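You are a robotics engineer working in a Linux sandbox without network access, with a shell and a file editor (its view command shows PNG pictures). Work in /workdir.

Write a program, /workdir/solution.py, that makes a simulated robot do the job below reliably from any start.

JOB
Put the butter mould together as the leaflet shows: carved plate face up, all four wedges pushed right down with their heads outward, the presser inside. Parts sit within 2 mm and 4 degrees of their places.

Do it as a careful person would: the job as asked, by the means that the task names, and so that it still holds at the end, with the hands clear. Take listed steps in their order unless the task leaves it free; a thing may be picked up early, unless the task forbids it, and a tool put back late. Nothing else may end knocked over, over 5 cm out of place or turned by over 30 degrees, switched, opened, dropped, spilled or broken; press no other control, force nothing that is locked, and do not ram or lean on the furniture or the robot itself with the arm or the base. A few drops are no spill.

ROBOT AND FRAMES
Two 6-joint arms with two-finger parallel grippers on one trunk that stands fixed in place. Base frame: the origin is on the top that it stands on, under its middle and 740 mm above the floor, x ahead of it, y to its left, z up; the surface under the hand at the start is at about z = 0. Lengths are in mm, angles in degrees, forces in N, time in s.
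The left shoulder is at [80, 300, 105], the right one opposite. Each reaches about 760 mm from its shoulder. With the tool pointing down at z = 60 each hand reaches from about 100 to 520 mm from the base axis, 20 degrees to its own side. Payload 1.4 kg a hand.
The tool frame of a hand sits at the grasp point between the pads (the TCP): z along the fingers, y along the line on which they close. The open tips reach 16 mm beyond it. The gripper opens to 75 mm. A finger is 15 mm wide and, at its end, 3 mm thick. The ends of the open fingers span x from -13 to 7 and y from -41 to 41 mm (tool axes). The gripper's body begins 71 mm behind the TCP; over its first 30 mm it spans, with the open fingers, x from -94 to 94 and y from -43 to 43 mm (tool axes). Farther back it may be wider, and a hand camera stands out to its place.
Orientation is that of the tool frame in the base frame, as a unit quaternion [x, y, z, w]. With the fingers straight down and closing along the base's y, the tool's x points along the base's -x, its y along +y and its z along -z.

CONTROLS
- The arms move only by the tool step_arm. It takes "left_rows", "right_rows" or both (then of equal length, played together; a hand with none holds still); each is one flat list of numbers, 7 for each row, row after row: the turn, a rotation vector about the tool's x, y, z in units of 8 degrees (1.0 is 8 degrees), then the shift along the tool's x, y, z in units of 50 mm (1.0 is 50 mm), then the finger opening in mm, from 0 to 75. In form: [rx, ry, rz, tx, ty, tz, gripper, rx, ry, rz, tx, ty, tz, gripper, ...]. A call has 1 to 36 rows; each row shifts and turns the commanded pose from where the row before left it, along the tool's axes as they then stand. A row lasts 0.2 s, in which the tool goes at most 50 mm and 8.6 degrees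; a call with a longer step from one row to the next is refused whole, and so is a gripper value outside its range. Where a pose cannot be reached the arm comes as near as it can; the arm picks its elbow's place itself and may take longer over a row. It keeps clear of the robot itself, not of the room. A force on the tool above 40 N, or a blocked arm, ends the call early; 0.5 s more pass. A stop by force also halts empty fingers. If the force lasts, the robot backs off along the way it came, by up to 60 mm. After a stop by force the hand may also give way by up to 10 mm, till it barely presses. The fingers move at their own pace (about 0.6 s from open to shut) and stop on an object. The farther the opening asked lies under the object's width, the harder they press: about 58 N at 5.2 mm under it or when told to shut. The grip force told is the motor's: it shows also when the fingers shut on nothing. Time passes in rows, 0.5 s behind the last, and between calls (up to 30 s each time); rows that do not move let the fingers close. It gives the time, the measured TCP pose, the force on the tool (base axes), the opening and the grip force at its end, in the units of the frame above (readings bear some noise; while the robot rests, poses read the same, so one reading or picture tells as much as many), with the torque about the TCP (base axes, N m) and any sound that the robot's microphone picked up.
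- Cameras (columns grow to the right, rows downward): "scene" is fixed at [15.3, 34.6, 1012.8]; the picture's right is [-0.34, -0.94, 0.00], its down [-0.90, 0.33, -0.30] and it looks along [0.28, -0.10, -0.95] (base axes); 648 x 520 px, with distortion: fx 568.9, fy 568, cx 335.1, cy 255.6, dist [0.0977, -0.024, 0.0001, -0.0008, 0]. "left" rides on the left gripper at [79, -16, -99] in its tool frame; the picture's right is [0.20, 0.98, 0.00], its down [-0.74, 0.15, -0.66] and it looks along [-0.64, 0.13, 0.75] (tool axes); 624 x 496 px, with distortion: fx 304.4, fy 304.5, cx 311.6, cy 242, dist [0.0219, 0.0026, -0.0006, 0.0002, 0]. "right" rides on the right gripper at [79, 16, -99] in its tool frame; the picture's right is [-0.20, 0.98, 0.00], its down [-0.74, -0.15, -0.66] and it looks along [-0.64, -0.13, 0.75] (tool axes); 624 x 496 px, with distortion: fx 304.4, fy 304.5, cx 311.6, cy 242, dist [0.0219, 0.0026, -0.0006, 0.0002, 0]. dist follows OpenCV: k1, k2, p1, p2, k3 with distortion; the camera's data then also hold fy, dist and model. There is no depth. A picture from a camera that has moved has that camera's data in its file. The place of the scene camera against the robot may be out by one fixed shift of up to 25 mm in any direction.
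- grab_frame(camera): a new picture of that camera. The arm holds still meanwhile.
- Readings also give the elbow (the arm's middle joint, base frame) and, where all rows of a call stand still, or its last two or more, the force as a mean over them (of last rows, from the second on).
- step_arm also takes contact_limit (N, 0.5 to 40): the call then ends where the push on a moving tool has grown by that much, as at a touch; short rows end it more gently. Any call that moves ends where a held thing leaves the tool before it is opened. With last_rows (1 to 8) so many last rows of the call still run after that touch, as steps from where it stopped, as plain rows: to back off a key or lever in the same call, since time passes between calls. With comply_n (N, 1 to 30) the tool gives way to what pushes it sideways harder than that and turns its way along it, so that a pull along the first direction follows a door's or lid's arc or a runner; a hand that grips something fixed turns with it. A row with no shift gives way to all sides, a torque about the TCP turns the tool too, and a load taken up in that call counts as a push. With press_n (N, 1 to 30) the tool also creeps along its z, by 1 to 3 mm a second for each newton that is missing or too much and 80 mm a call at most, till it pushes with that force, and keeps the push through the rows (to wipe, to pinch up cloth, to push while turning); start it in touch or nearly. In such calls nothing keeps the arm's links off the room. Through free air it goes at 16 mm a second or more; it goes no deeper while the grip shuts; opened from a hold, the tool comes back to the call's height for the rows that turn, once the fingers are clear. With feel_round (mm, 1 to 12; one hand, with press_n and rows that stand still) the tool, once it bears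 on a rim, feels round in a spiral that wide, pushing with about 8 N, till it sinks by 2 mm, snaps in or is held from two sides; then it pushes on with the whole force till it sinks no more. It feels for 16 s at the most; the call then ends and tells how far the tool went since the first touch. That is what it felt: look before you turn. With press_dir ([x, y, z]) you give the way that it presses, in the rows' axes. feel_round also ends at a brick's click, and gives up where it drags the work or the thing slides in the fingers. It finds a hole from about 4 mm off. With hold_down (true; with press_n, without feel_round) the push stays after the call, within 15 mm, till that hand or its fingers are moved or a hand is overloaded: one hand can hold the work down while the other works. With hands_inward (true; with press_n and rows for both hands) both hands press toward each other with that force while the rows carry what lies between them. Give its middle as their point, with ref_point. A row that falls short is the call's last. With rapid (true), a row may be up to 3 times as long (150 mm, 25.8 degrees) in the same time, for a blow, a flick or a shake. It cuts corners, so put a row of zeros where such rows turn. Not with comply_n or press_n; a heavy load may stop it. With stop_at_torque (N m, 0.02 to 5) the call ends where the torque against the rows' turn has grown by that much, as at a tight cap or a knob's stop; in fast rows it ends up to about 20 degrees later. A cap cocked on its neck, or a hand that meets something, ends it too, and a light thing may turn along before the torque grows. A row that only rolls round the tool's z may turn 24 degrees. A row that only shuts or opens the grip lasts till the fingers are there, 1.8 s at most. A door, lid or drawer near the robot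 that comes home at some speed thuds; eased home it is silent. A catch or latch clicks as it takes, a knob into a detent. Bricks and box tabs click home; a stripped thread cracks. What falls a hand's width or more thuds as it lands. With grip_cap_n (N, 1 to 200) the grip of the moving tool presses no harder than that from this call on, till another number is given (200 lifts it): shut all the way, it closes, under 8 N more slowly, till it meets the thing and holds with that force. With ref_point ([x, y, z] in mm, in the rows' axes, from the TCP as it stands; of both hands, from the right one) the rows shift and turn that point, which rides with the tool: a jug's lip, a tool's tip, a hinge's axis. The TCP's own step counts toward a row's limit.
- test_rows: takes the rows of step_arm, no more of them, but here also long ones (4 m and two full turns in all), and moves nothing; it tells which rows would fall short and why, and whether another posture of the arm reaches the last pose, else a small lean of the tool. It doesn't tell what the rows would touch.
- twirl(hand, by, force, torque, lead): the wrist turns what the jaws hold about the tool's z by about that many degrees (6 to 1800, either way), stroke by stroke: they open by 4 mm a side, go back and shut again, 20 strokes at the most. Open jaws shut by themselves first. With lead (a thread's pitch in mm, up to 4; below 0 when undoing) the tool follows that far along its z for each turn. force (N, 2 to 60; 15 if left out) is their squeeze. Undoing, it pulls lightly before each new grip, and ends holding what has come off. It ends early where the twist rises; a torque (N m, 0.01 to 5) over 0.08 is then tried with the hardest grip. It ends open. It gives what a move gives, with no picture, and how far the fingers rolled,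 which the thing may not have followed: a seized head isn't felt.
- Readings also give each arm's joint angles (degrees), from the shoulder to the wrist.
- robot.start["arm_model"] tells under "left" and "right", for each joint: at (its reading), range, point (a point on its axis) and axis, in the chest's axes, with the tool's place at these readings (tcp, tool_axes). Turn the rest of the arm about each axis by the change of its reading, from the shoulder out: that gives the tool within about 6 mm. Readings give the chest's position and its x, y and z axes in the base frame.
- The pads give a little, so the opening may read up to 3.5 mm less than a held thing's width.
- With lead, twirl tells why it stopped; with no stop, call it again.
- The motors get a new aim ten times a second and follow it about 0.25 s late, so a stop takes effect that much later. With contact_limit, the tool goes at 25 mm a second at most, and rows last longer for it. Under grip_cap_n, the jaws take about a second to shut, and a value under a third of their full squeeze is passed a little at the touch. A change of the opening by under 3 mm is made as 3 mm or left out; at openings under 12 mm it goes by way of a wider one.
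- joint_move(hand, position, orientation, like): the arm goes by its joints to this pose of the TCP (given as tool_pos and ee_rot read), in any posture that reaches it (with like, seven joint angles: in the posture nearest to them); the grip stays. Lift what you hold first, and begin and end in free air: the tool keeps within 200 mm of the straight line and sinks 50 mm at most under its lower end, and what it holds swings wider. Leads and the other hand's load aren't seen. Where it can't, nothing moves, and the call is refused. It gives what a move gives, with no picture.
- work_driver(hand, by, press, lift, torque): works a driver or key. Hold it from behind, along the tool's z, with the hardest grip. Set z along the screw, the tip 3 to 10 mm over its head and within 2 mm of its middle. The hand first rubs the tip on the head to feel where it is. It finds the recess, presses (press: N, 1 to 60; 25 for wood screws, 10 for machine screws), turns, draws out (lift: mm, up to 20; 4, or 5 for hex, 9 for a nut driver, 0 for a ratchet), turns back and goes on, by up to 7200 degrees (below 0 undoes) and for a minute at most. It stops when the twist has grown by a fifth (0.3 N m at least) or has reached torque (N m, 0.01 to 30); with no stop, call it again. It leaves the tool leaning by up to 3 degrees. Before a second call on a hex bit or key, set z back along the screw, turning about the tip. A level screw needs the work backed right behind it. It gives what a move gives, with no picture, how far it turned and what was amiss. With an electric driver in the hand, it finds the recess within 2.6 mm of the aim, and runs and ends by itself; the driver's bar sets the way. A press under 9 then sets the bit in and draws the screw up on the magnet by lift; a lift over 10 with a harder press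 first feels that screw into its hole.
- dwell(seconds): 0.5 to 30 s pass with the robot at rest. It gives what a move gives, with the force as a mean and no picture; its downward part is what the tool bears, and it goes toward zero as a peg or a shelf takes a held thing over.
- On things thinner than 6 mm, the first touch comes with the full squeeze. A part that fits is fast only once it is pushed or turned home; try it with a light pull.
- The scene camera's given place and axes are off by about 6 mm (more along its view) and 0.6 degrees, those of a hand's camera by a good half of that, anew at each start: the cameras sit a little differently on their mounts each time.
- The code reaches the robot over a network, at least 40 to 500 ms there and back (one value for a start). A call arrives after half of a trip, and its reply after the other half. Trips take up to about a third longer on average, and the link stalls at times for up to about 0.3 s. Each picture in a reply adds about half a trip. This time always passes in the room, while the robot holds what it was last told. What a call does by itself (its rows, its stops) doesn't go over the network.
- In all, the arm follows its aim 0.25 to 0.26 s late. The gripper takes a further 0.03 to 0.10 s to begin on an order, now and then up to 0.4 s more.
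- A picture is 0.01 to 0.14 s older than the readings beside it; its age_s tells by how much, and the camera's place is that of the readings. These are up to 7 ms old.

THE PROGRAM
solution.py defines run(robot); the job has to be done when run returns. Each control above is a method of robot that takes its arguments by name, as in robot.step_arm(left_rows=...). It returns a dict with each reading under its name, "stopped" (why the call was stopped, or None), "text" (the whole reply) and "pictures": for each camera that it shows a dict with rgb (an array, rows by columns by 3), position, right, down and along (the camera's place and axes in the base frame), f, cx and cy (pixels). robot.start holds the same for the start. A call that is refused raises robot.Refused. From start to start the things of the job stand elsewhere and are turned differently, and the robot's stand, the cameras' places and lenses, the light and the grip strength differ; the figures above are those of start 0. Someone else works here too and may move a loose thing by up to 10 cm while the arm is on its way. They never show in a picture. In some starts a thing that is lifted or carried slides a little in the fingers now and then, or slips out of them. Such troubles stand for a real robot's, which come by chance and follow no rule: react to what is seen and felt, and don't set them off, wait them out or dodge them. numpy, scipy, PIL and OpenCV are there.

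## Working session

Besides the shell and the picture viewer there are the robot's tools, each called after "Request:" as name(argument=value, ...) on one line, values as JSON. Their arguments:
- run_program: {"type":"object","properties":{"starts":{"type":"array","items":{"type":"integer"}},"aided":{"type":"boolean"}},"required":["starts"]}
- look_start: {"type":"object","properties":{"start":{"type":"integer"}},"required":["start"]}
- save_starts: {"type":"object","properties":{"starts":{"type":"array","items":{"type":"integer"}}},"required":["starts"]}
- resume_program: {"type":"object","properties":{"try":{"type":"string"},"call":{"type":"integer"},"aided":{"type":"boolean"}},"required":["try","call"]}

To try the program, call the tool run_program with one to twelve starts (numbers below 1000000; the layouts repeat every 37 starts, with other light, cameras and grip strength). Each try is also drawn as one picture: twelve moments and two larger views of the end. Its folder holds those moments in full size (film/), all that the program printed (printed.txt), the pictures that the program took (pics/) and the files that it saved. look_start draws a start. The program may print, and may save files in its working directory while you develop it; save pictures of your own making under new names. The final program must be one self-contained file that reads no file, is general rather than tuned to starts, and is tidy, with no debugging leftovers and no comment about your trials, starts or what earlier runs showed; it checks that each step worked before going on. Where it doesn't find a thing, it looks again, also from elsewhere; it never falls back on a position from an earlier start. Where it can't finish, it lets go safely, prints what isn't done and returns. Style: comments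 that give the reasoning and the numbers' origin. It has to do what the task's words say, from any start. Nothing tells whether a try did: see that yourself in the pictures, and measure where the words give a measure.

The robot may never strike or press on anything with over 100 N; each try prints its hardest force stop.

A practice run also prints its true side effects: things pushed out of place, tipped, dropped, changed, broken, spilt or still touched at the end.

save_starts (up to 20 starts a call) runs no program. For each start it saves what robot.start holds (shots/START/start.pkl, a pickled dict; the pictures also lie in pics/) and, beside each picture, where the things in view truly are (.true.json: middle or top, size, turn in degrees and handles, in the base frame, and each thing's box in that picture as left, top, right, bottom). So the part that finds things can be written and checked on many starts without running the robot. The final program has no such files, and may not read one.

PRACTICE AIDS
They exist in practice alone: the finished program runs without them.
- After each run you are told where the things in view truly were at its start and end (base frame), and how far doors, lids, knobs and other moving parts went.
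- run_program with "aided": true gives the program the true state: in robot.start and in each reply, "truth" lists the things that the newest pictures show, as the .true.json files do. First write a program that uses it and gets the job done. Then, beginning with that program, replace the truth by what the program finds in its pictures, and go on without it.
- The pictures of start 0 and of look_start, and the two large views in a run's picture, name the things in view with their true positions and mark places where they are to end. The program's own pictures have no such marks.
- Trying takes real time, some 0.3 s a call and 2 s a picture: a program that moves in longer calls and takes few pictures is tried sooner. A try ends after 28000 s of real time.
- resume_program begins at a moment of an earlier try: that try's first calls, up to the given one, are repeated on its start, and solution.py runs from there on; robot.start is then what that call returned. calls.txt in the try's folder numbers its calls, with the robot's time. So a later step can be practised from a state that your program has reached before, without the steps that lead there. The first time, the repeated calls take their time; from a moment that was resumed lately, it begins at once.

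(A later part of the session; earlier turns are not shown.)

```bash
cd /workdir; cat dev/src/35_woodmap.py dev/src/40_world.py dev/src/50_hand.py
```

```text
class WoodMap:
    """Where a picture shows wood that no known thing explains, laid out over the table.

    A point inside a thing always shows as wood. Of an upright line beside a
    thing, the foot or the top shows as something else. Both hold from any
    side, so one template for each turn of a thing serves the whole table.
    """

    CELL, MARGIN = 5.0, 165.0  # the margin holds the largest template

    def __init__(self, view, camera, items, poses, low, high):
        self.view, self.eye, self.levels = view, inv(camera), {}
        self.X, self.Y = np.meshgrid(*[np.arange(a - self.MARGIN, b + self.MARGIN, self.CELL)
                                       for a, b in zip(low, high)])
        self.wanted = (self.X >= low[0]) & (self.X <= high[0]) & (self.Y >= low[1]) & (self.Y <= high[1])
        coarse = np.dstack(np.meshgrid(np.arange(2, view.width, 4), np.arange(2, view.height, 4)))
        rays = view.rays(coarse.reshape(-1, 2))
        hidden = np.zeros((2, len(rays)), np.float32)
        for item, T in zip(items, poses):
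            hidden[int(item.wooden)] += np.isfinite(item.solid.first_hit(inv(T)[:3, 3], rays @ T[:3, :3],
                                                                         item.grow + 2))
        by_hand, by_wood = (cv2.resize(np.minimum(layer, 1).reshape(coarse.shape[:2]), (view.width, view.height))
                            for layer in hidden)
        # Against the top, whatever the camera's colour cast, wood is warmer by 0.2, or by 0.1 in
        # glaring sun. The leaflet's paper, round its pictures of wood, is 0.05 warmer and much brighter.
        top = view.on_top(rays) & (hidden.sum(0) == 0)
        top |= not top.any()
        light = view.rgb.sum(-1)
        warmer = view.warmth - np.percentile(view.warmth[2::4, 2::4].ravel()[top], 35)
        paper = (warmer > 0.025) & (light > 1.35 * np.percentile(light[2::4, 2::4].ravel()[top], 35))
        wood = np.clip((warmer - 0.07) / 0.08, 0, 1) * (1 - by_wood)
        image = np.dstack([wood, (1 - wood) * (1 - 0.6 * paper)])
        self.image = (image + (0.5 - image) * by_hand[..., None]).astype(np.float32)

    def level(self, z):
        """For the points at this height: how surely they show as wood, and as the bare top."""
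        if z not in self.levels:
            points = apply(self.eye, np.c_[self.X.ravel(), self.Y.ravel(), np.full(self.X.size, z)])
            pixels = self.view.project(points)
            valid = (self.view.shows(pixels, 0) & (points[:, 2] > 30)).reshape(self.X.shape)
            self.levels[z] = sample(self.image, pixels.reshape(*self.X.shape, 2)) * valid[..., None]
        return self.levels[z]

    def places(self, solids, poses, most):
        """The likeliest places of a group of solids: (score up to 2, pose on the table)."""
        corners = np.vstack([apply(T, solid.corners) for solid, T in zip(solids, poses)])
        top = round(corners[:, 2].max())
        heights = sorted({3, max(top // 2, 3), max(top - 5, 3)})
        half = int(np.linalg.norm(corners[:, :2], axis=1).max() / self.CELL) + 5
        x, y = np.meshgrid(*[np.arange(-half, half + 1) * self.CELL] * 2)
        inside = np.array([np.min([solid.depth(apply(inv(T), np.dstack([x, y, 0 * x + z])))
                                   for solid, T in zip(solids, poses)], 0) < 0.5 for z in heights], np.float32)
        outline = ConvexHull(corners[:, :2]).equations
        beyond = (np.dstack([x, y]) @ outline[:, :2].T + outline[:, 2]).max(-1)
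        ring = ((beyond > 3) & (beyond < 15)).astype(np.float32)
        maps = [self.level(z)[..., 0] for z in heights] + [np.maximum(self.level(0)[..., 1], self.level(top)[..., 1])]
        templates = [*inside / inside.sum(), ring / ring.sum()]
        yaws, scores = np.arange(0, 360, 7.5), []
        for yaw in yaws:
            turned = cv2.getRotationMatrix2D((half, half), -yaw, 1.0)
            scores.append(sum(cv2.filter2D(layer, -1, cv2.warpAffine(template, turned, ring.shape),
                                           borderType=cv2.BORDER_CONSTANT)
                              for layer, template in zip(maps, templates)))
        scores, found = np.array(scores) * self.wanted, []
        for _ in range(most):
            k, row, column = np.unravel_index(scores.argmax(), scores.shape)
            found.append((scores[k, row, column], shift(self.X[row, column], self.Y[row, column]) @ rz(yaws[k])))
            alike = np.abs((yaws - yaws[k] + 180) % 360 - 180) < 50
            scores[alike, max(row - 10, 0):row + 11, max(column - 10, 0):column + 11] = 0
        return found


def looks_carved(view, pose):
    """Whether the top of a plate, at this pose in the camera's frame, shows the carving's dark lines."""
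    points = apply(pose, grid(-42, 42, -22, 22, 11, 11, 2))
    size = int(16 * view.focal[0] / norm(pose[:3, 3])) | 1
    light = view.rgb.sum(-1)
    darker = light / (cv2.morphologyEx(light, cv2.MORPH_CLOSE, np.ones((size, size))) + 1)
    return np.mean(sample(darker, view.project(points)[None]) < 0.82) > 0.12

# ---------------------------------------------------------------------------
# What is known: the arms' errors and the things' places, in one Kalman filter
# ---------------------------------------------------------------------------


class Unknown:
    """Six numbers that pictures correct. This one is a pose, corrected in its own frame."""

    def moved(self, value, delta):
        return value @ pose_of(delta)


class Offsets(Unknown):
    def moved(self, value, delta):
        return value + delta


class Thing(Unknown):
    """A thing with its pose in its parent's frame: the table (None), another thing or a hand."""

    def __init__(self, kind, values):
        self.kind, self.solid, self.values = kind, SHAPES[kind], values
        self.parent, self.seat = None, None
        self.last_place = None   # where to look first when it has gone

    @property
    def root(self):
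        return self.parent.root if isinstance(self.parent, Thing) else self

    @property
    def known(self):
        return self.root in self.values

    @property
    def held(self):
        return isinstance(self.parent, Hand)

    def moved(self, value, delta):
        # A held thing shifts and turns about the pads, and a loose one on the table.
        if self.held:
            return pose_of(delta) @ value
        if self.parent is None:
            return shift(*value[:3, 3]) @ pose_of(delta) @ shift(*-value[:3, 3]) @ value
        return value @ pose_of(delta)

    def pose(self, values=None):
        values = values or self.values
        return values[self] if self.parent is None else self.parent.pose(values) @ values[self]

    def forget(self):
        self.last_place = self.pose()[:2, 3]
        self.parent = self.seat = None
        del self.values[self]


class Belief:
    """The values of all unknowns, and their joint covariance."""

    def __init__(self):
        self.values, self.slots, self.covariance = {}, {}, np.zeros((0, 0))

    def enrol(self, key):
        self.slots[key] = len(self.covariance) + np.arange(6)
        self.covariance = np.pad(self.covariance, (0, 6))
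        return key

    def declare(self, key, value, spread):
        """Starts afresh with this value, give or take spread."""
        self.values[key] = value
        self.fade(key, 0.0, spread)

    def fade(self, key, keep, spread):
        """Keeps that share of the unknown's error and adds new doubt to it."""
        slot = self.slots[key]
        self.covariance[slot] *= keep
        self.covariance[:, slot] *= keep
        self.covariance[slot, slot] += np.square(spread)

    def loosen(self, key, spread):
        self.fade(key, 1.0, spread)

    def whiten(self, keys):
        """A matrix that turns independent unit errors in these keys into errors of all unknowns."""
        slots = np.concatenate([self.slots[key] for key in keys])
        variances, axes = np.linalg.eigh(self.covariance[np.ix_(slots, slots)])
        counts = variances > 1e-4
        return self.covariance[:, slots] @ (axes[:, counts] / np.sqrt(variances[counts]))

    def tried(self, keys, delta):
        return {**self.values, **{key: key.moved(self.values[key], delta[self.slots[key]]) for key in keys}}

    def absorb(self, gain, x, information):
        self.values.update(self.tried(list(self.values), gain @ x))
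        self.covariance -= gain @ (np.eye(len(x)) - np.linalg.inv(information)) @ gain.T

    def state(self):
        return dict(self.values), self.covariance.copy()

    def restore(self, state):
        self.values.clear()
        self.values.update(state[0])
        self.covariance = state[1].copy()

# ---------------------------------------------------------------------------
# One arm. Poses outside this class are true poses; the robot's readings
# differ from them by joint offsets, which the pictures reveal.
# ---------------------------------------------------------------------------

# The readings are "mostly 2 to 6 degrees" off, most of it in the wrist.
OFFSET_SPREAD = np.array([1.0, 1.5, 2.0, 2.5, 2.5, 4.0])
# What the offsets leave unexplained: backlash and bending (mm, degrees).
SLACK_SPREAD = np.array([2.0, 2.0, 2.0, 0.7, 0.7, 0.7])
# A hand camera sits off its given place by a good half of 6 mm and 0.6 degrees.
MOUNT_SPREAD = np.array([2.0, 2.0, 4.0, 0.35, 0.35, 0.35])
# mm in a row of 0.2 s; the robot allows 50 mm and 8.6 degrees.
FAST, SLOW, CREEP = 42.0, 10.0, 2.5
MOST_TURN = 7.5
# Degrees for each joint, a little more than its friction holds back; the signs
# make the joints' effects on the tool nearly cancel.
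SHAKE = np.array([0.7, 1.1, -1.1, 1.0, -1.0, -0.8])
DYING_AWAY = (-0.88, 0.72, -0.58, 0.47, -0.38, 0.28, -0.16, 0.0)


class Setback(Exception):
    """A step did not work; it may be tried again."""


class Hand:
    def __init__(self, robot, side, belief):
        self.robot, self.side, self.belief, self.values = robot, side, belief, belief.values
        self.note(robot.start)
        self.aim, self.opening = self.q.copy(), 75.0
        self.load, self.load_gap = None, 0.0
        self.droop = np.zeros(6)   # how far the aim must lie beyond the joints, through weight
        self.q_seen = self.q.copy()
        self.lens = View(robot.start["pictures"][side])
        self.given_mount = inv(forward(side, self.q)) @ self.lens.given
        self.offsets, self.slack, self.mount = map(belief.enrol, (Offsets(), Unknown(), Unknown()))
        belief.declare(self.offsets, np.zeros(6), OFFSET_SPREAD)
        belief.declare(self.slack, np.eye(4), SLACK_SPREAD)
        belief.declare(self.mount, self.given_mount, MOUNT_SPREAD)
        # The offsets are such that the fingertips are only "some millimetres" off.
        gain = belief.whiten([self.offsets])
        slopes = np.array([forward(side, self.q + 0.01 * column)[:3, 3] - forward(side, self.q)[:3, 3]
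                           for column in gain[belief.slots[self.offsets]].T]).T / 0.01
        belief.absorb(gain, np.zeros(6), np.eye(6) + slopes.T @ slopes / 6.0 ** 2)

    def note(self, reply):
        read = shift(*reply[self.side + "_tool_pos"])
        read[:3, :3] = Rotation.from_quat(reply[self.side + "_ee_rot"]).as_matrix()
        self.q, self.gap = inverse(self.side, read)[0], reply[self.side + "_finger_gap"]

    def pose(self, values=None, q=None):
        values = values or self.values
        return forward(self.side, (self.q if q is None else q) + values[self.offsets]) @ values[self.slack]

    def camera(self, values=None):
        return self.pose(values) @ (values or self.values)[self.mount]

    def joints(self, tools):
        return inverse(self.side, tools @ inv(self.values[self.slack]), self.values[self.offsets])

    def points(self, opening):
        """Points on the fingers, the body, the wrist motor and the camera, in the tool's frame."""
        return np.vstack([HAND_POINTS * (1, SIGN[self.side], 1),
                          *((FINGER_POINTS + (0, opening / 2, 0)) * (1, sign, 1) for sign in BOTH)])

    def picture(self):
        """A new picture; its place also tells how far the joints have crept since the last reading."""
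        view = View(self.robot.grab_frame(camera=self.side)["pictures"][self.side])
        self.q = inverse(self.side, view.given @ inv(self.given_mount))[0]
        keep = 0.95 * np.exp(-np.abs(self.q - self.q_seen).max() / 50)
        self.values[self.slack] = pose_of(keep * vector_of(self.values[self.slack]))
        self.belief.fade(self.slack, keep, SLACK_SPREAD * np.sqrt(1 - keep ** 2))
        self.q_seen = self.q.copy()
        return view

    def play(self, aims, **options):
        """Gives the joints these aims, one for each row."""
        for first in range(0, len(aims), 36):
            rows = []
            for aim in aims[first:first + 36]:
                step = vector_of(inv(forward(self.side, self.aim)) @ forward(self.side, aim))
                rows += [*step[3:] / 8, *step[:3] / 50, self.opening]
                self.aim = aim
            reply = self.robot.step_arm(**{self.side + "_rows": [float(x) for x in rows]}, **options)
            self.note(reply)
            short = [key for key in reply if "out of reach" in key]
            if reply["stopped"] or short:
                self.aim = self.q.copy()
            if self.load and self.gap < 0.6 * self.load_gap:
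                part, self.load = self.load, None
                part.forget()
                raise Setback(f"the {part.kind} has slipped out of the fingers")
            if reply["stopped"] or short:
                raise Setback(reply["stopped"] or short[0])

    def follow(self, path, speed=FAST, shaking=False, settle=False):
        """Moves the joints along a closely sampled path, easing in and out.

        Friction leaves the tool up to 3 mm off its aim. A light shaking on the
        way, or one that dies away at the end (settle), brings that to 0.4 mm.
        """
        path = np.vstack([self.aim, np.array(path) + self.droop])
        tools = [forward(self.side, q) for q in path]
        steps = np.array([vector_of(inv(a) @ b) for a, b in zip(tools, tools[1:])])
        lengths = np.maximum(np.linalg.norm(steps[:, :3], axis=1) / speed,
                             np.linalg.norm(steps[:, 3:], axis=1) / min(MOST_TURN, speed / 2))
        along = np.r_[0, np.cumsum(lengths + 1e-6)]
        for count in itertools.count(1):
            pace = np.minimum(np.minimum(np.arange(count) + 1, count - np.arange(count)) * SLOW / speed, 1)
            if pace.sum() >= along[-1]:
                break
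        marks = np.cumsum(pace) / pace.sum() * along[-1]
        aims = np.array([np.interp(marks, along, column) for column in path.T]).T
        if shaking:
            aims[:-1] += 0.45 * np.outer((-1) ** np.arange(count - 1), SHAKE)
        if settle:
            aims = np.vstack([aims, aims[-1] + np.outer(DYING_AWAY, SHAKE)])
        self.play(np.clip(aims, LOWEST + 0.3, HIGHEST - 0.3))
        if settle:
            self.droop += 0.7 * (np.clip(self.aim - self.q, -2, 2) - self.droop)

    def line(self, *goals):
        """The joints' path for straight moves of the tool through these poses."""
        path, here = [], self.pose(q=self.aim - self.droop)
        for goal in goals:
            step = vector_of(inv(here) @ goal)
            count = int(max(norm(step[:3]) / 8, norm(step[3:]) / 3)) + 1
            path += [here @ pose_of(step * k / count) for k in range(1, count + 1)]
            here = goal
        q, room = self.joints(np.array(path))
        if room.min() < -1:
            raise Setback("out of reach")
        return q

    def move(self, *goals, speed=SLOW, **how):
        self.follow(self.line(*goals), speed, **how)

    def grip(self, opening):
        self.opening = opening
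        self.play([self.aim])

    def relax(self):
        """Takes the aim back to where the tool stands, so that it no longer pushes."""
        self.follow([self.q], SLOW)

    def lifted(self, tool, height):
        """The joints for the tool raised by so much, leaning outward as little as the arm's reach allows."""
        q, room = self.joints(tool)
        about = shift(*tool[:3, 3]) @ rz(q[0])
        leaning = shift(z=height) @ about @ LEANS @ inv(about) @ tool
        joints, rooms = self.joints(leaning)
        good = np.flatnonzero(rooms > min(3.0, room - 0.5))
        return joints[good[0]] if len(good) else None

    def sink(self, tool, height, settle=False):
        """Comes down from above till the hand is that high over a pose."""
        above = self.pose()[2, 3] - tool[2, 3]
        path = [self.lifted(tool, h) for h in np.linspace(above, height, int(abs(above - height) / 8) + 2)]
        if path[-1] is None:
            raise Setback("out of reach")
        self.follow([q for q in path if q is not None], 2 * SLOW, settle=settle)


LEANS = np.array([ry(-angle) for angle in np.arange(0, 75, 0.5)])
```

```bash
cd /workdir; cat dev/src/60_bench.py
```

```text
# ---------------------------------------------------------------------------
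# The bench: two hands, the things, looking at them and getting past them
# ---------------------------------------------------------------------------

STOCK = {"board": 1, "plate": 1, "side": 2, "end": 2, "wedge": 4, "presser": 1, "block": 1, "rack": 1}
PARKED = np.array([40.0, -30.0, 95.0, 85.0, 0.0, 0.0])  # folded over its foot and swung aside (left arm)
# The leaflet and the walls stand beyond the work, so no hand swings about farther out than this.
AHEAD, ASIDE = 490.0, 640.0
# Shares of a thing's edges that are found where they are expected. A right
# pose gives about 0.85, and a wrong one seldom more than 0.4.
SURE, GOOD, SEEN = 0.9, 0.72, 0.58
# More doubt to try where a thing may have been nudged, sit askew on its seat, or have slid between the pads.
NUDGED = [np.array([8, 8, 0, 0, 0, 3])]
ASKEW = [np.array([4, 4, 6, 5, 5, 4])]
SLID = [np.array([3, 0.3, 3, 0.5, 4, 0.5]), np.array([10, 0.5, 10, 1, 15, 1])]
# The middle of the work space first, then all round it.
SURVEY = [(330, 300), (330, -300), (330, 0), (300, 560), (260, -520), (520, 150), (520, -150), (160, 0),
          (500, 450), (480, -450), (720, 0)]


def flat(mm, degrees):
    """The doubt about a thing that lies on something level."""
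    return np.array([mm, mm, 0, 0, 0, degrees])


def in_free_air(points):
    return points[:, 0].max() < AHEAD and np.abs(points[:, 1]).max() < ASIDE and STAND.depth(points).min() > 15


class ThingFit(Fit):
    """The fit of some things, or else of the fingers, to a picture of a hand's camera."""

    def __init__(self, view, hand, fitted=(), around=()):
        self.belief, self.things = hand.belief, [*fitted, *(thing for thing in around if thing not in fitted)]
        keys = [hand.offsets, hand.slack, hand.mount, *fitted] if fitted else [hand.mount]
        keys += {thing.root: 0 for thing in fitted if thing.root not in keys}
        self.gain = self.belief.whiten(keys)
        items = [Item(thing.solid, thing in fitted) for thing in self.things]
        items += [Item(FINGERS[sign], not fitted, False, 1.2) for sign in BOTH] + [Item(BODY, False, False)]

        def poses_of(x):
            values = self.belief.tried(keys, self.gain @ x)
            eye, tool = inv(hand.camera(values)), inv(values[hand.mount])
            return ([eye @ thing.pose(values) for thing in self.things]
                    + [tool @ shift(y=sign * hand.gap / 2) for sign in BOTH] + [tool])

        super().__init__(view, items, poses_of, self.gain.shape[1])

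    def tally(self, things=None):
        """How many edge points of these things, or of all, were found, and how many are in sight."""
        chosen = slice(None) if things is None else [self.things.index(thing) for thing in things]
        return self.found[chosen].sum(), self.count[chosen].sum()

    def share(self, things=None):
        found, count = self.tally(things)
        return found / max(count, 1)

    def merit(self):
        found, count = self.tally()
        return found - (count - found)

    def accept(self):
        self.belief.absorb(self.gain, self.x, self.information)


class Bench:
    def __init__(self, robot):
        self.robot, self.belief = robot, Belief()
        self.values = self.belief.values
        self.hands = [Hand(robot, side, self.belief) for side in SIGN]
        self.things = [self.belief.enrol(Thing(kind, self.values)) for kind, n in STOCK.items() for _ in range(n)]
        self.board, self.block, self.rack = (self.all(kind)[0] for kind in ("board", "block", "rack"))
        self.block_home = None   # where the block belongs, once it has been moved
        for part, pose in zip(self.all("side") + self.all("end"), PLACES_IN_RACK):
            self.put(part, self.rack, pose, np.array([2, 0.7, 0.2, 1, 0.1, 0.5]))
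        for part, pose in zip(self.all("wedge"), PLACES_IN_BLOCK):
            self.put(part, self.block, pose, np.array([1, 0.5, 0.5, 1, 1.5, 1.5]))
        for hand in self.hands:
            # The open fingers' outlines show how the camera sits on the hand.
            fit = ThingFit(hand.lens, hand).search().polish()
            if fit.share() > SEEN:
                fit.accept()

    def all(self, kind):
        return [thing for thing in self.things if thing.kind == kind]

    def group(self, head):
        """A thing with all that stands in or on it."""
        return [thing for thing in self.things if head in (thing, thing.parent)]

    def put(self, thing, parent, pose, spread):
        thing.parent = parent
        self.belief.declare(thing, pose, spread)

    # -- looking ------------------------------------------------------------

    def in_view(self, view, hand):
        eye = inv(hand.camera())
        found = []
        for thing in self.things:
            if thing.known:
                points = apply(eye @ thing.pose(), thing.solid.points[::5])
                if np.any((points[:, 2] > 30) & view.shows(view.project(points), -30)):
                    found.append(thing)
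        return found

    def look(self, hand, doubtful=(), view=None):
        """Takes a picture and corrects what is known.

        Returns for each thing whether it is where it was expected, as far as the
        picture tells. A loose thing that plainly is not, is forgotten.
        """
        view = view or hand.picture()
        things, groups, verdicts = self.in_view(view, hand), {}, {}
        for thing in things:
            groups.setdefault(thing if thing in doubtful else thing.root, []).append(thing)
        for head in groups:
            if head.root is head:
                self.belief.loosen(head, np.full(6, 0.15) if head.held else flat(0.2, 0.05))

        def note(fit, head):
            for thing in groups[head]:
                found, count = fit.tally([thing])
                if count >= 25 and not 0.3 < found / count < 0.5:
                    verdicts[thing] = bool(found / count >= 0.5)
            found, count = fit.tally(groups[head])
            verdicts.pop(head, None)
            if count >= (25 if fit.share(groups[head]) > SEEN else 50):
                verdicts[head] = bool(fit.share(groups[head]) > SEEN)

        # What stands where it was shows where the camera is; the rest is then sought one by one.
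        steady = [head for head in groups if not head.held and head not in doubtful]
        while steady:
            fit = ThingFit(view, hand, [thing for head in steady for thing in groups[head]], things).search().polish()
            poor = [head for head in steady if fit.share(groups[head]) < GOOD and fit.tally(groups[head])[1] >= 10]
            if not poor:
                if fit.tally()[0] >= 25:
                    fit.accept()
                    for head in steady:
                        note(fit, head)
                break
            steady = [head for head in steady if head not in poor]
        for head in sorted(groups, key=lambda thing: thing.root is not thing or thing.held):
            if head not in steady:
                note(self.follow_up(view, hand, head, groups[head], things), head)
        for head in groups:
            if head.parent is None and verdicts.get(head) is False:
                head.forget()
        return verdicts

    def follow_up(self, view, hand, head, group, things):
        """Fits a group where it is expected, then with more doubt; that must fit clearly better to count."""
        before, best = self.belief.state(), None
        for doubt in [np.zeros(6), *(SLID if head.held else ASKEW if head.parent else NUDGED)]:
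            self.belief.restore(before)
            self.belief.loosen(head, doubt)
            fit = ThingFit(view, hand, group, things).search()
            fit = (fit.search(6) if doubt.any() else fit).polish()
            if best is None or fit.merit() > best.merit() + max(20, 0.15 * best.tally()[1]):
                best, state = fit, self.belief.state()
            if best.share() > SURE or best.tally()[1] < 25:
                break
        self.belief.restore(before)
        if best.share() > SEEN and best.tally()[1] >= 25:
            self.belief.restore(state)
            best.accept()
        return best

    def sight(self, hand, q, thing):
        """How many edge points of a thing and its parts a hand would see from these joint angles."""
        now, hand.q = hand.q, q
        fit = ThingFit(hand.lens, hand, self.group(thing), self.group(hand.load))
        edges, hand.q = Edges(hand.lens, fit.items, fit.poses_of(fit.x), 3), now
        return len(edges.points)

    # -- searching ----------------------------------------------------------

    def missing(self):
        return [thing for thing in self.things if thing.root is thing and not thing.known]

    def view_point(self, point, distance, slant=0, used=()):
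        """Brings a camera to look at a point from about that far and that slant, unlike the cameras in used.

        Returns its hand, if one can.
        """
        ways = np.array(list(itertools.product(range(0, 360, 30), range(0, 65, 10), range(0, 360, 20),
                                               (0.85, 1.0, 1.3, 1.7, 2.2))))
        eyes = np.tile(np.eye(4), (len(ways), 1, 1))
        eyes[:, :3, :3] = Rotation.from_euler("ZYZ", ways[:, :3], degrees=True).as_matrix()
        eyes[:, :3, 3] = (*point, 30) + eyes[:, :3, 2] * distance * ways[:, 3:]
        alike = sum(np.exp(15 * (eyes[:, :3, 2] @ unit(camera[:3, 3] - (*point, 30)) - 1)) for camera in used)
        options = []
        for hand in self.hands:
            # The fingers fill the picture's lower half, so the point goes 18 degrees above its middle.
            tools = eyes @ DOWN @ inv(self.values[hand.mount] @ rx(18))
            joints, rooms = hand.joints(tools)
            costs = (np.abs(ways[:, 1] - slant) + 60 * np.abs(ways[:, 3] - 1) + np.abs(joints[:, 4:]).sum(1) / 15
                     + norm(point - foot_of(hand.side)[:2]) / 15 + 100 * alike)
            options += [(costs[k], hand, tools[k], joints[k]) for k in np.flatnonzero(rooms > 4)]
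        points, safe = {hand: self.moving_points(hand) for hand in self.hands}, self.safe_height()
        for _, hand, tool, q in sorted(options, key=lambda option: option[0]):
            there = apply(tool, points[hand])
            if there[:, 2].min() > safe and in_free_air(there):
                self.park(self.other(hand))
                hand.opening = 0.0
                self.cross(hand, q, settle=True)
                return hand
        return None

    def likely_places(self, view, hand, low=(120, -700), high=(820, 780)):
        """(score, thing, pose) for the missing things in a picture of a hand or of the scene, the best first."""
        if hand:
            self.look(hand, view=view)
            known = ThingFit(view, hand, around=self.in_view(view, hand))
            wood = WoodMap(view, hand.camera(), known.items, known.poses_of(known.x), low, high)
        else:
            # The scene camera may be out by 25 mm, so the known things get a wide berth.
            known = [thing for thing in self.things if thing.known]
            wood = WoodMap(view, view.given, [Item(thing.solid, grow=15.0) for thing in known],
                           [inv(view.given) @ thing.pose() for thing in known], low, high)
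        places = []
        for root in self.missing():
            group = self.group(root)
            for rest in RESTS[root.kind]:
                poses = [thing.pose({**self.values, root: rest}) for thing in group]
                places += [(score, root, pose @ rest)
                           for score, pose in wood.places([thing.solid for thing in group], poses, 4)]
        return sorted(places, key=lambda place: -place[0])

    def identify(self, point, size, slant):
        """Looks closely at a point and takes the missing thing that fits best there, if any does."""
        hand = self.view_point(point, 210 + 1.4 * size, slant)
        if not hand:
            return
        view = hand.picture()
        places = self.likely_places(view, hand, point - 70, point + 70)
        before, best, state = self.belief.state(), None, None
        for score, root, pose in places:
            if score > max(1.35, places[0][0] - 0.3):
                # Till the arm's errors are known, the place may be some centimetres off.
                self.belief.declare(root, pose, flat(40, 8))
                things = self.in_view(view, hand)
                fit = ThingFit(view, hand, [thing for thing in things if thing.root is root], things)
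                fit.search(12).search(6).search(3).polish()
                # Plate and presser have the same outline, but only the plate is carved.
                right_kind = root.kind not in ("plate", "presser") or \
                    looks_carved(view, fit.poses_of(fit.x)[0]) == (root.kind == "plate")
                if right_kind and fit.share() > GOOD and (best is None or fit.merit() > best.merit()):
                    best, state = fit, self.belief.state()
                self.belief.restore(before)
        if best:
            self.belief.restore(state)
            best.accept()

    def search(self, wanted):
        """Finds those of the wanted things whose places are not known.

        The scene camera, then the hands from here and there, give leads. A thing in
        full view scores about 1.8; a second round, from lower down, takes up weaker leads.
        """
        points = [thing.last_place for thing in self.missing() if thing.last_place is not None]
        for (slant, enough), point in itertools.product(((0, 1.6), (30, 1.42)), [None, *points, *np.array(SURVEY)]):
            if all(thing.known for thing in wanted):
                return
            tried = []
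            for score, root, pose in self.leads(point, slant):
                lead = apply(pose, root.solid.middle)[:2]
                if score > enough and not root.known and all(norm(lead - other) > 80 for other in tried) \
                        and self.clearance(np.array([[*lead, 5]])) > 10:
                    tried.append(lead)
                    self.identify(lead, root.solid.radius, slant + 25)
        for thing in wanted:
            if not thing.known:
                raise Setback(f"the {thing.root.kind} is nowhere to be seen")

    def leads(self, point, slant):
        """Likely places round a point, or all over the table as the scene camera shows it."""
        if point is None:
            for hand in self.hands:
                self.park(hand)
            return self.likely_places(View(self.robot.grab_frame(camera="scene")["pictures"]["scene"]), None)
        hand = self.view_point(point, 400, slant)
        return self.likely_places(hand.picture(), hand) if hand else []

    # -- keeping clear ------------------------------------------------------

    def other(self, hand):
        return self.hands[hand is self.hands[0]]

    def obstacles(self, ignore=()):
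        return [thing for thing in self.things if thing.known and not thing.root.held and thing not in ignore]

    def clearance(self, points, ignore=(), far=40.0):
        """The least distance of points from the things that are not held, up to far."""
        least = far
        for solid, pose in [(STAND, np.eye(4)), *((thing.solid, thing.pose()) for thing in self.obstacles(ignore))]:
            local = apply(inv(pose), points)
            near = local[np.all((local > solid.corners.min(0) - least) & (local < solid.corners.max(0) + least), -1)]
            if len(near):
                least = min(least, solid.depth(near).min())
        return least

    def safe_height(self):
        """20 mm over the tallest thing; a seated wedge, at 95 mm, is taller than any loose part."""
        return 20 + max([95, *(apply(thing.pose(), thing.solid.corners)[:, 2].max() for thing in self.obstacles())])

    def moving_points(self, hand):
        """Points on a hand and on what it carries, in the tool's frame."""
        carried = self.group(hand.load) if hand.load else []
        return np.vstack([hand.points(hand.gap if hand.load else max(hand.gap, hand.opening))]
                         + [apply(inv(hand.pose()) @ thing.pose(), thing.solid.points[::3]) for thing in carried])

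    def way_up(self, hand, tool):
        """The joints' path straight up from a pose, till the hand and its load are over everything."""
        path, points, safe = [], self.moving_points(hand), self.safe_height()
        for height in np.arange(0, 400, 8.0):
            q = hand.lifted(tool, height)
            if q is None:
                break
            path.append(q)
            if apply(hand.pose(q=q), points)[:, 2].min() > safe:
                break
        if not path:
            raise Setback("out of reach")
        return path

    def cross(self, hand, goal, settle=False):
        """Lifts the hand and takes it to these joint angles, folding the arm as far as a safe swing needs."""
        up, points, safe = self.way_up(hand, hand.pose()), self.moving_points(hand), self.safe_height()
        start = up[-1]
        short = np.abs(goal - start).max() < 12
        for fold in np.arange(0, 1.01, 0.1):
            a, b = (q + fold * (PARKED - q) * [0, 1, 1, 1, 0, 0] for q in (start, goal))
            swept = np.vstack([apply(hand.pose(q=q), points) for q in np.linspace(a, b, 12)])
            if short or (swept[:, 2].min() > safe - 5 and in_free_air(swept)):
                break
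        legs = [np.linspace(p, q, int(np.abs(q - p).max() / 3) + 2) for p, q in ((start, a), (a, b), (b, goal))]
        hand.follow(np.vstack([up, *legs]), settle=settle)

    def park(self, hand):
        q = PARKED * [SIGN[hand.side], 1, 1, 1, 1, 1]
        if np.abs(hand.q - q).max() > 5:
            self.cross(hand, q)

    def go_above(self, hand, tool):
        """Takes the hand to a safe height over a pose, with the other one out of its way."""
        self.park(self.other(hand))
        self.cross(hand, self.way_up(hand, tool)[-1], settle=True)
```

```bash
cd /workdir; cat dev/src/70_plan.py
```

```text
# ---------------------------------------------------------------------------
# Planning: which hand takes which part, how, and to which seat
# ---------------------------------------------------------------------------


class Grip:
    """The tool's pose in a part's frame. Leaning about the closing line is what extends an arm's reach."""

    def __init__(self, pose, width, opening, cost=0.0):
        self.pose, self.width, self.opening, self.cost = pose, width, opening, cost


def from_above(point, yaws, width, opening, toward_camera=0.0, penalty=0.0):
    return [Grip(shift(*point) @ rz(yaw) @ shift(-toward_camera) @ ry(lean) @ DOWN, width, opening,
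                 (lean / 20) ** 2 + penalty) for yaw in yaws for lean in range(-65, 41, 5)]


GRIPS = {
    "plate": from_above((0, 0, TIP + 1.5), (0, 180), 56, 75),
    # Held 15 mm off its middle, a side shows its near tenon to the camera.
    "side": from_above((0, 0, 60), (0, 180), 15, 32, 15),
    "end": from_above((0, 0, 66), (0, 180), 14, 30, 5),
    "wedge": from_above((10, 0, 70), (0, 180), 7, 25) + from_above((9.8, 0, 70), (90, 270), 20, 33, penalty=1),
    "presser": from_above((0, 0, 74), range(0, 360, 15), 28, 55),
    # A leaning hand clears the wedges only near the block's end.
    "block": from_above((0, 0, 24), (0, 180), 44, 66) + from_above((0, 0, 24), (0, 180), 44, 66, 45, 1),
}


def fingertips_on(point):
    """Poses in which the shut fingers' lowest edge touches a point."""
    edge = FINGER_POINTS * (1, 0, 1)
    pushes = from_above(point, (0, 90, 180, 270), 0, 0)
    for push in pushes:
        points = apply(push.pose, edge)
        push.pose = shift(*point - points[points[:, 2] < points[:, 2].min() + 0.5].mean(0)) @ push.pose
    return pushes


PUSHES = fingertips_on((8, 0, 74))
# How far a part must rise, without turning, to come free of where it stands.
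LIFT = {"plate": 15, "side": 18, "end": 18, "wedge": 30, "presser": 15, "block": 15}


class Seat:
    """A place for a part, on a holder or on the table (None).

    poses: one, or two where the part fits either way round. From there, hover is
    the shift at which it is free of all else, and gate the shift just short of the
    first touch. rim is the height of the last edge that it must get past, and last
    the height at which it is let go.
    """

    def __init__(self, kind, holder, poses, hover, gate, rim=0.0, last=0.0):
        self.kind, self.holder, self.poses, self.rim, self.last = kind, holder, poses, rim, last
        self.hover, self.gate = np.array(hover, float), np.array(gate, float)

    def frame(self):
        return self.holder.pose() if self.holder else np.eye(4)

    def way_in(self, pose):
        return [self.frame() @ shift(*step) @ pose for step in (self.hover, self.gate, (0, 0, self.last))]


def mould_seats(board):
    """The leaflet's steps in order, each with its seats."""
    def either_way(x, y, z, yaw=0):
        return [shift(x, y, z) @ rz(yaw + half) for half in (0, 180)]

    # The wedge's head comes to rest on the tenon, and its back against the end. It is
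    # let go 15 mm early, because leaning fingers would meet the end's top.
    wedge_z = GROOVE_FLOOR + TENON_TOP - 37.8
    return [
        [Seat("plate", board, either_way(0, 0, BOARD_TOP), (0, 0, 18), (0, 0, 12), 5)],
        [Seat("side", board, either_way(0, y * SIDE_Y, GROOVE_FLOOR), (0, 4 * y, 22), (0, y, 9), 5) for y in BOTH],
        [Seat("end", board, either_way(x * 77, 0, BOARD_TOP, 90), (x * 50, 0, 10), (x * 45, 0, 2)) for x in BOTH],
        [Seat("wedge", board, [shift(x * 85, y * SIDE_Y, wedge_z) @ rz(90 - 90 * x)], (x * 6, 0, 46), (x, 0, 42),
              37.8, 15) for x in BOTH for y in BOTH],
        [Seat("presser", board, either_way(0, 0, PLATE_TOP), (0, 0, 73), (0, 0, 69), 54)]]


def table_seat(thing, pose):
    return Seat(thing.kind, None, [pose], (0, 0, 25), (0, 0, 8))


class Plan:
    def __init__(self, cost, hand, part, grip, seat, pose):
        self.cost, self.hand, self.part, self.grip, self.seat, self.pose = cost, hand, part, grip, seat, pose

    def tool(self, step):
        """Where the tool must be for the held part to be at its seat, moved by step in the holder's axes."""
        return self.seat.frame() @ step @ self.pose @ inv(self.part.values[self.part])

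    def miss(self):
        """The part's shift and turn from its seat, in the holder's axes."""
        pose = inv(self.seat.frame()) @ self.part.pose()
        return np.r_[pose[:3, 3] - self.pose[:3, 3], vector_of(pose @ inv(self.pose))[3:]]


def grips_for(part):
    if part.held:
        return [Grip(inv(part.values[part]), part.parent.load_gap, min(part.parent.load_gap + 15, 75))]
    return GRIPS[part.kind]


def strain(bench, part, poses, grips=None):
    """A cost for each hand and grip with the part at all these poses: high near a joint's limit."""
    tools = np.array(poses)[..., None, :, :] @ np.array([grip.pose for grip in grips or grips_for(part)])
    rooms = np.stack([hand.joints(tools)[1] for hand in bench.hands], -2).min(0)
    return np.where(rooms > (0.5 if part.held else 3), 12 / np.maximum(rooms, 0.5), np.inf)


def access(bench, part, poses, ignore=(), grips=None):
    """The strain, but infinite where the open hand would touch something."""
    costs, grips = strain(bench, part, poses, grips), grips or grips_for(part)
    for h, g in zip(*np.nonzero(np.isfinite(costs))):
        points = apply(grips[g].pose, bench.hands[h].points(grips[g].opening))
        points = np.vstack([apply(pose, points) for pose in poses])
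        slack = 2 if part.held else 0   # a part that is held already must go where it can
        if points[:, 2].min() < 0.5 - slack or bench.clearance(points, ignore, 3.0) < 2 - slack:
            costs[h, g] = np.inf
    return costs


def taking(bench, part):
    if part.root.held:
        return np.array([[0.0 if hand is part.parent else np.inf] for hand in bench.hands])
    here = part.pose()
    lifted = strain(bench, part, [shift(z=LIFT[part.kind]) @ here])
    return np.maximum(access(bench, part, [here]), lifted) + [grip.cost for grip in GRIPS[part.kind]]


def placing(bench, part, seat):
    return np.array([access(bench, part, seat.way_in(pose), bench.group(part)) for pose in seat.poses])


def cheapest(bench, part, seat, costs):
    p, h, g = np.unravel_index(costs.argmin(), costs.shape)
    return Plan(costs[p, h, g], bench.hands[h], part, grips_for(part)[g], seat, seat.poses[p])


def free_spots(bench, thing):
    """Poses on the table, between the arms and short of the leaflet, with room for the thing."""
    rest = RESTS[thing.kind][0]
    points = np.vstack([apply(rest @ inv(thing.pose()) @ member.pose(), member.solid.points[::4])
                        for member in bench.group(thing)])
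    spots = [shift(x, y) @ rz(yaw) for x in range(190, 400, 40) for y in range(-400, 401, 40)
             for yaw in range(0, 360, 15)]
    return np.array([spot @ rest for spot in spots if apply(spot, points)[:, 0].max() < AHEAD - 40
                     and bench.clearance(apply(spot, points), bench.group(thing), 30) > 25])


def detour(bench, parts, seats):
    """A move to a spot on the table from which the seats can be reached; wedges go there in their block."""
    part = parts[0]
    mover = bench.block if part.parent is bench.block else part
    spots, take = free_spots(bench, mover), taking(bench, mover)
    if not len(spots):
        raise Setback(f"no room to set the {mover.kind} down")
    first = (strain(bench, mover, [spots, shift(z=25) @ spots]) + take).min((1, 2))
    spots, first = spots[np.isfinite(first)], first[np.isfinite(first)]
    # What comes next is judged as if the hand had let go.
    before, parent = bench.belief.state(), mover.parent
    there = spots @ inv(mover.pose()) @ part.pose()
    bench.put(mover, None, shift(z=-500), 0)
    again = strain(bench, part, [there, shift(z=LIFT[part.kind]) @ there]) + [grip.cost for grip in GRIPS[part.kind]]
    onward = np.array([(again + placing(bench, part, seat).min(0)).min((1, 2)) for seat in seats])
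    mover.parent = parent
    bench.belief.restore(before)
    # Serving one seat matters most; failing that, a spot where the next grip is easy helps.
    costs = first + np.minimum(onward.min(0), 50 + again.min((1, 2)))
    costs += np.minimum(onward, 25).sum(0) * (mover is not part) + np.linalg.norm(
        spots[:, :2, 3] - mover.pose()[:2, 3], axis=1) / 200
    for spot in spots[np.argsort(costs)[:40]]:
        seat = table_seat(mover, spot)
        plan = cheapest(bench, mover, seat, take + placing(bench, mover, seat))
        if np.isfinite(plan.cost):
            return plan
    raise Setback(f"no hand can move the {mover.kind}")


def next_plan(bench, parts, seats):
    """The next move of a step. Like parts go to whichever seats leave the easiest moves for all of them."""
    parts = [part for part in parts if part.held] or parts
    takes = [taking(bench, part) for part in parts]
    places = [placing(bench, parts[0], seat) for seat in seats]
    plans = [[cheapest(bench, part, seat, take + place) for seat, place in zip(seats, places)]
             for part, take in zip(parts, takes)]
    choices = [[row[k] for row, k in zip(plans, order)]
               for order in itertools.permutations(range(len(seats)), len(parts))]
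    plan = min(min(choices, key=lambda choice: sum(min(plan.cost, 50) for plan in choice)), key=lambda plan: plan.cost)
    return plan if np.isfinite(plan.cost) else detour(bench, parts, seats)
```

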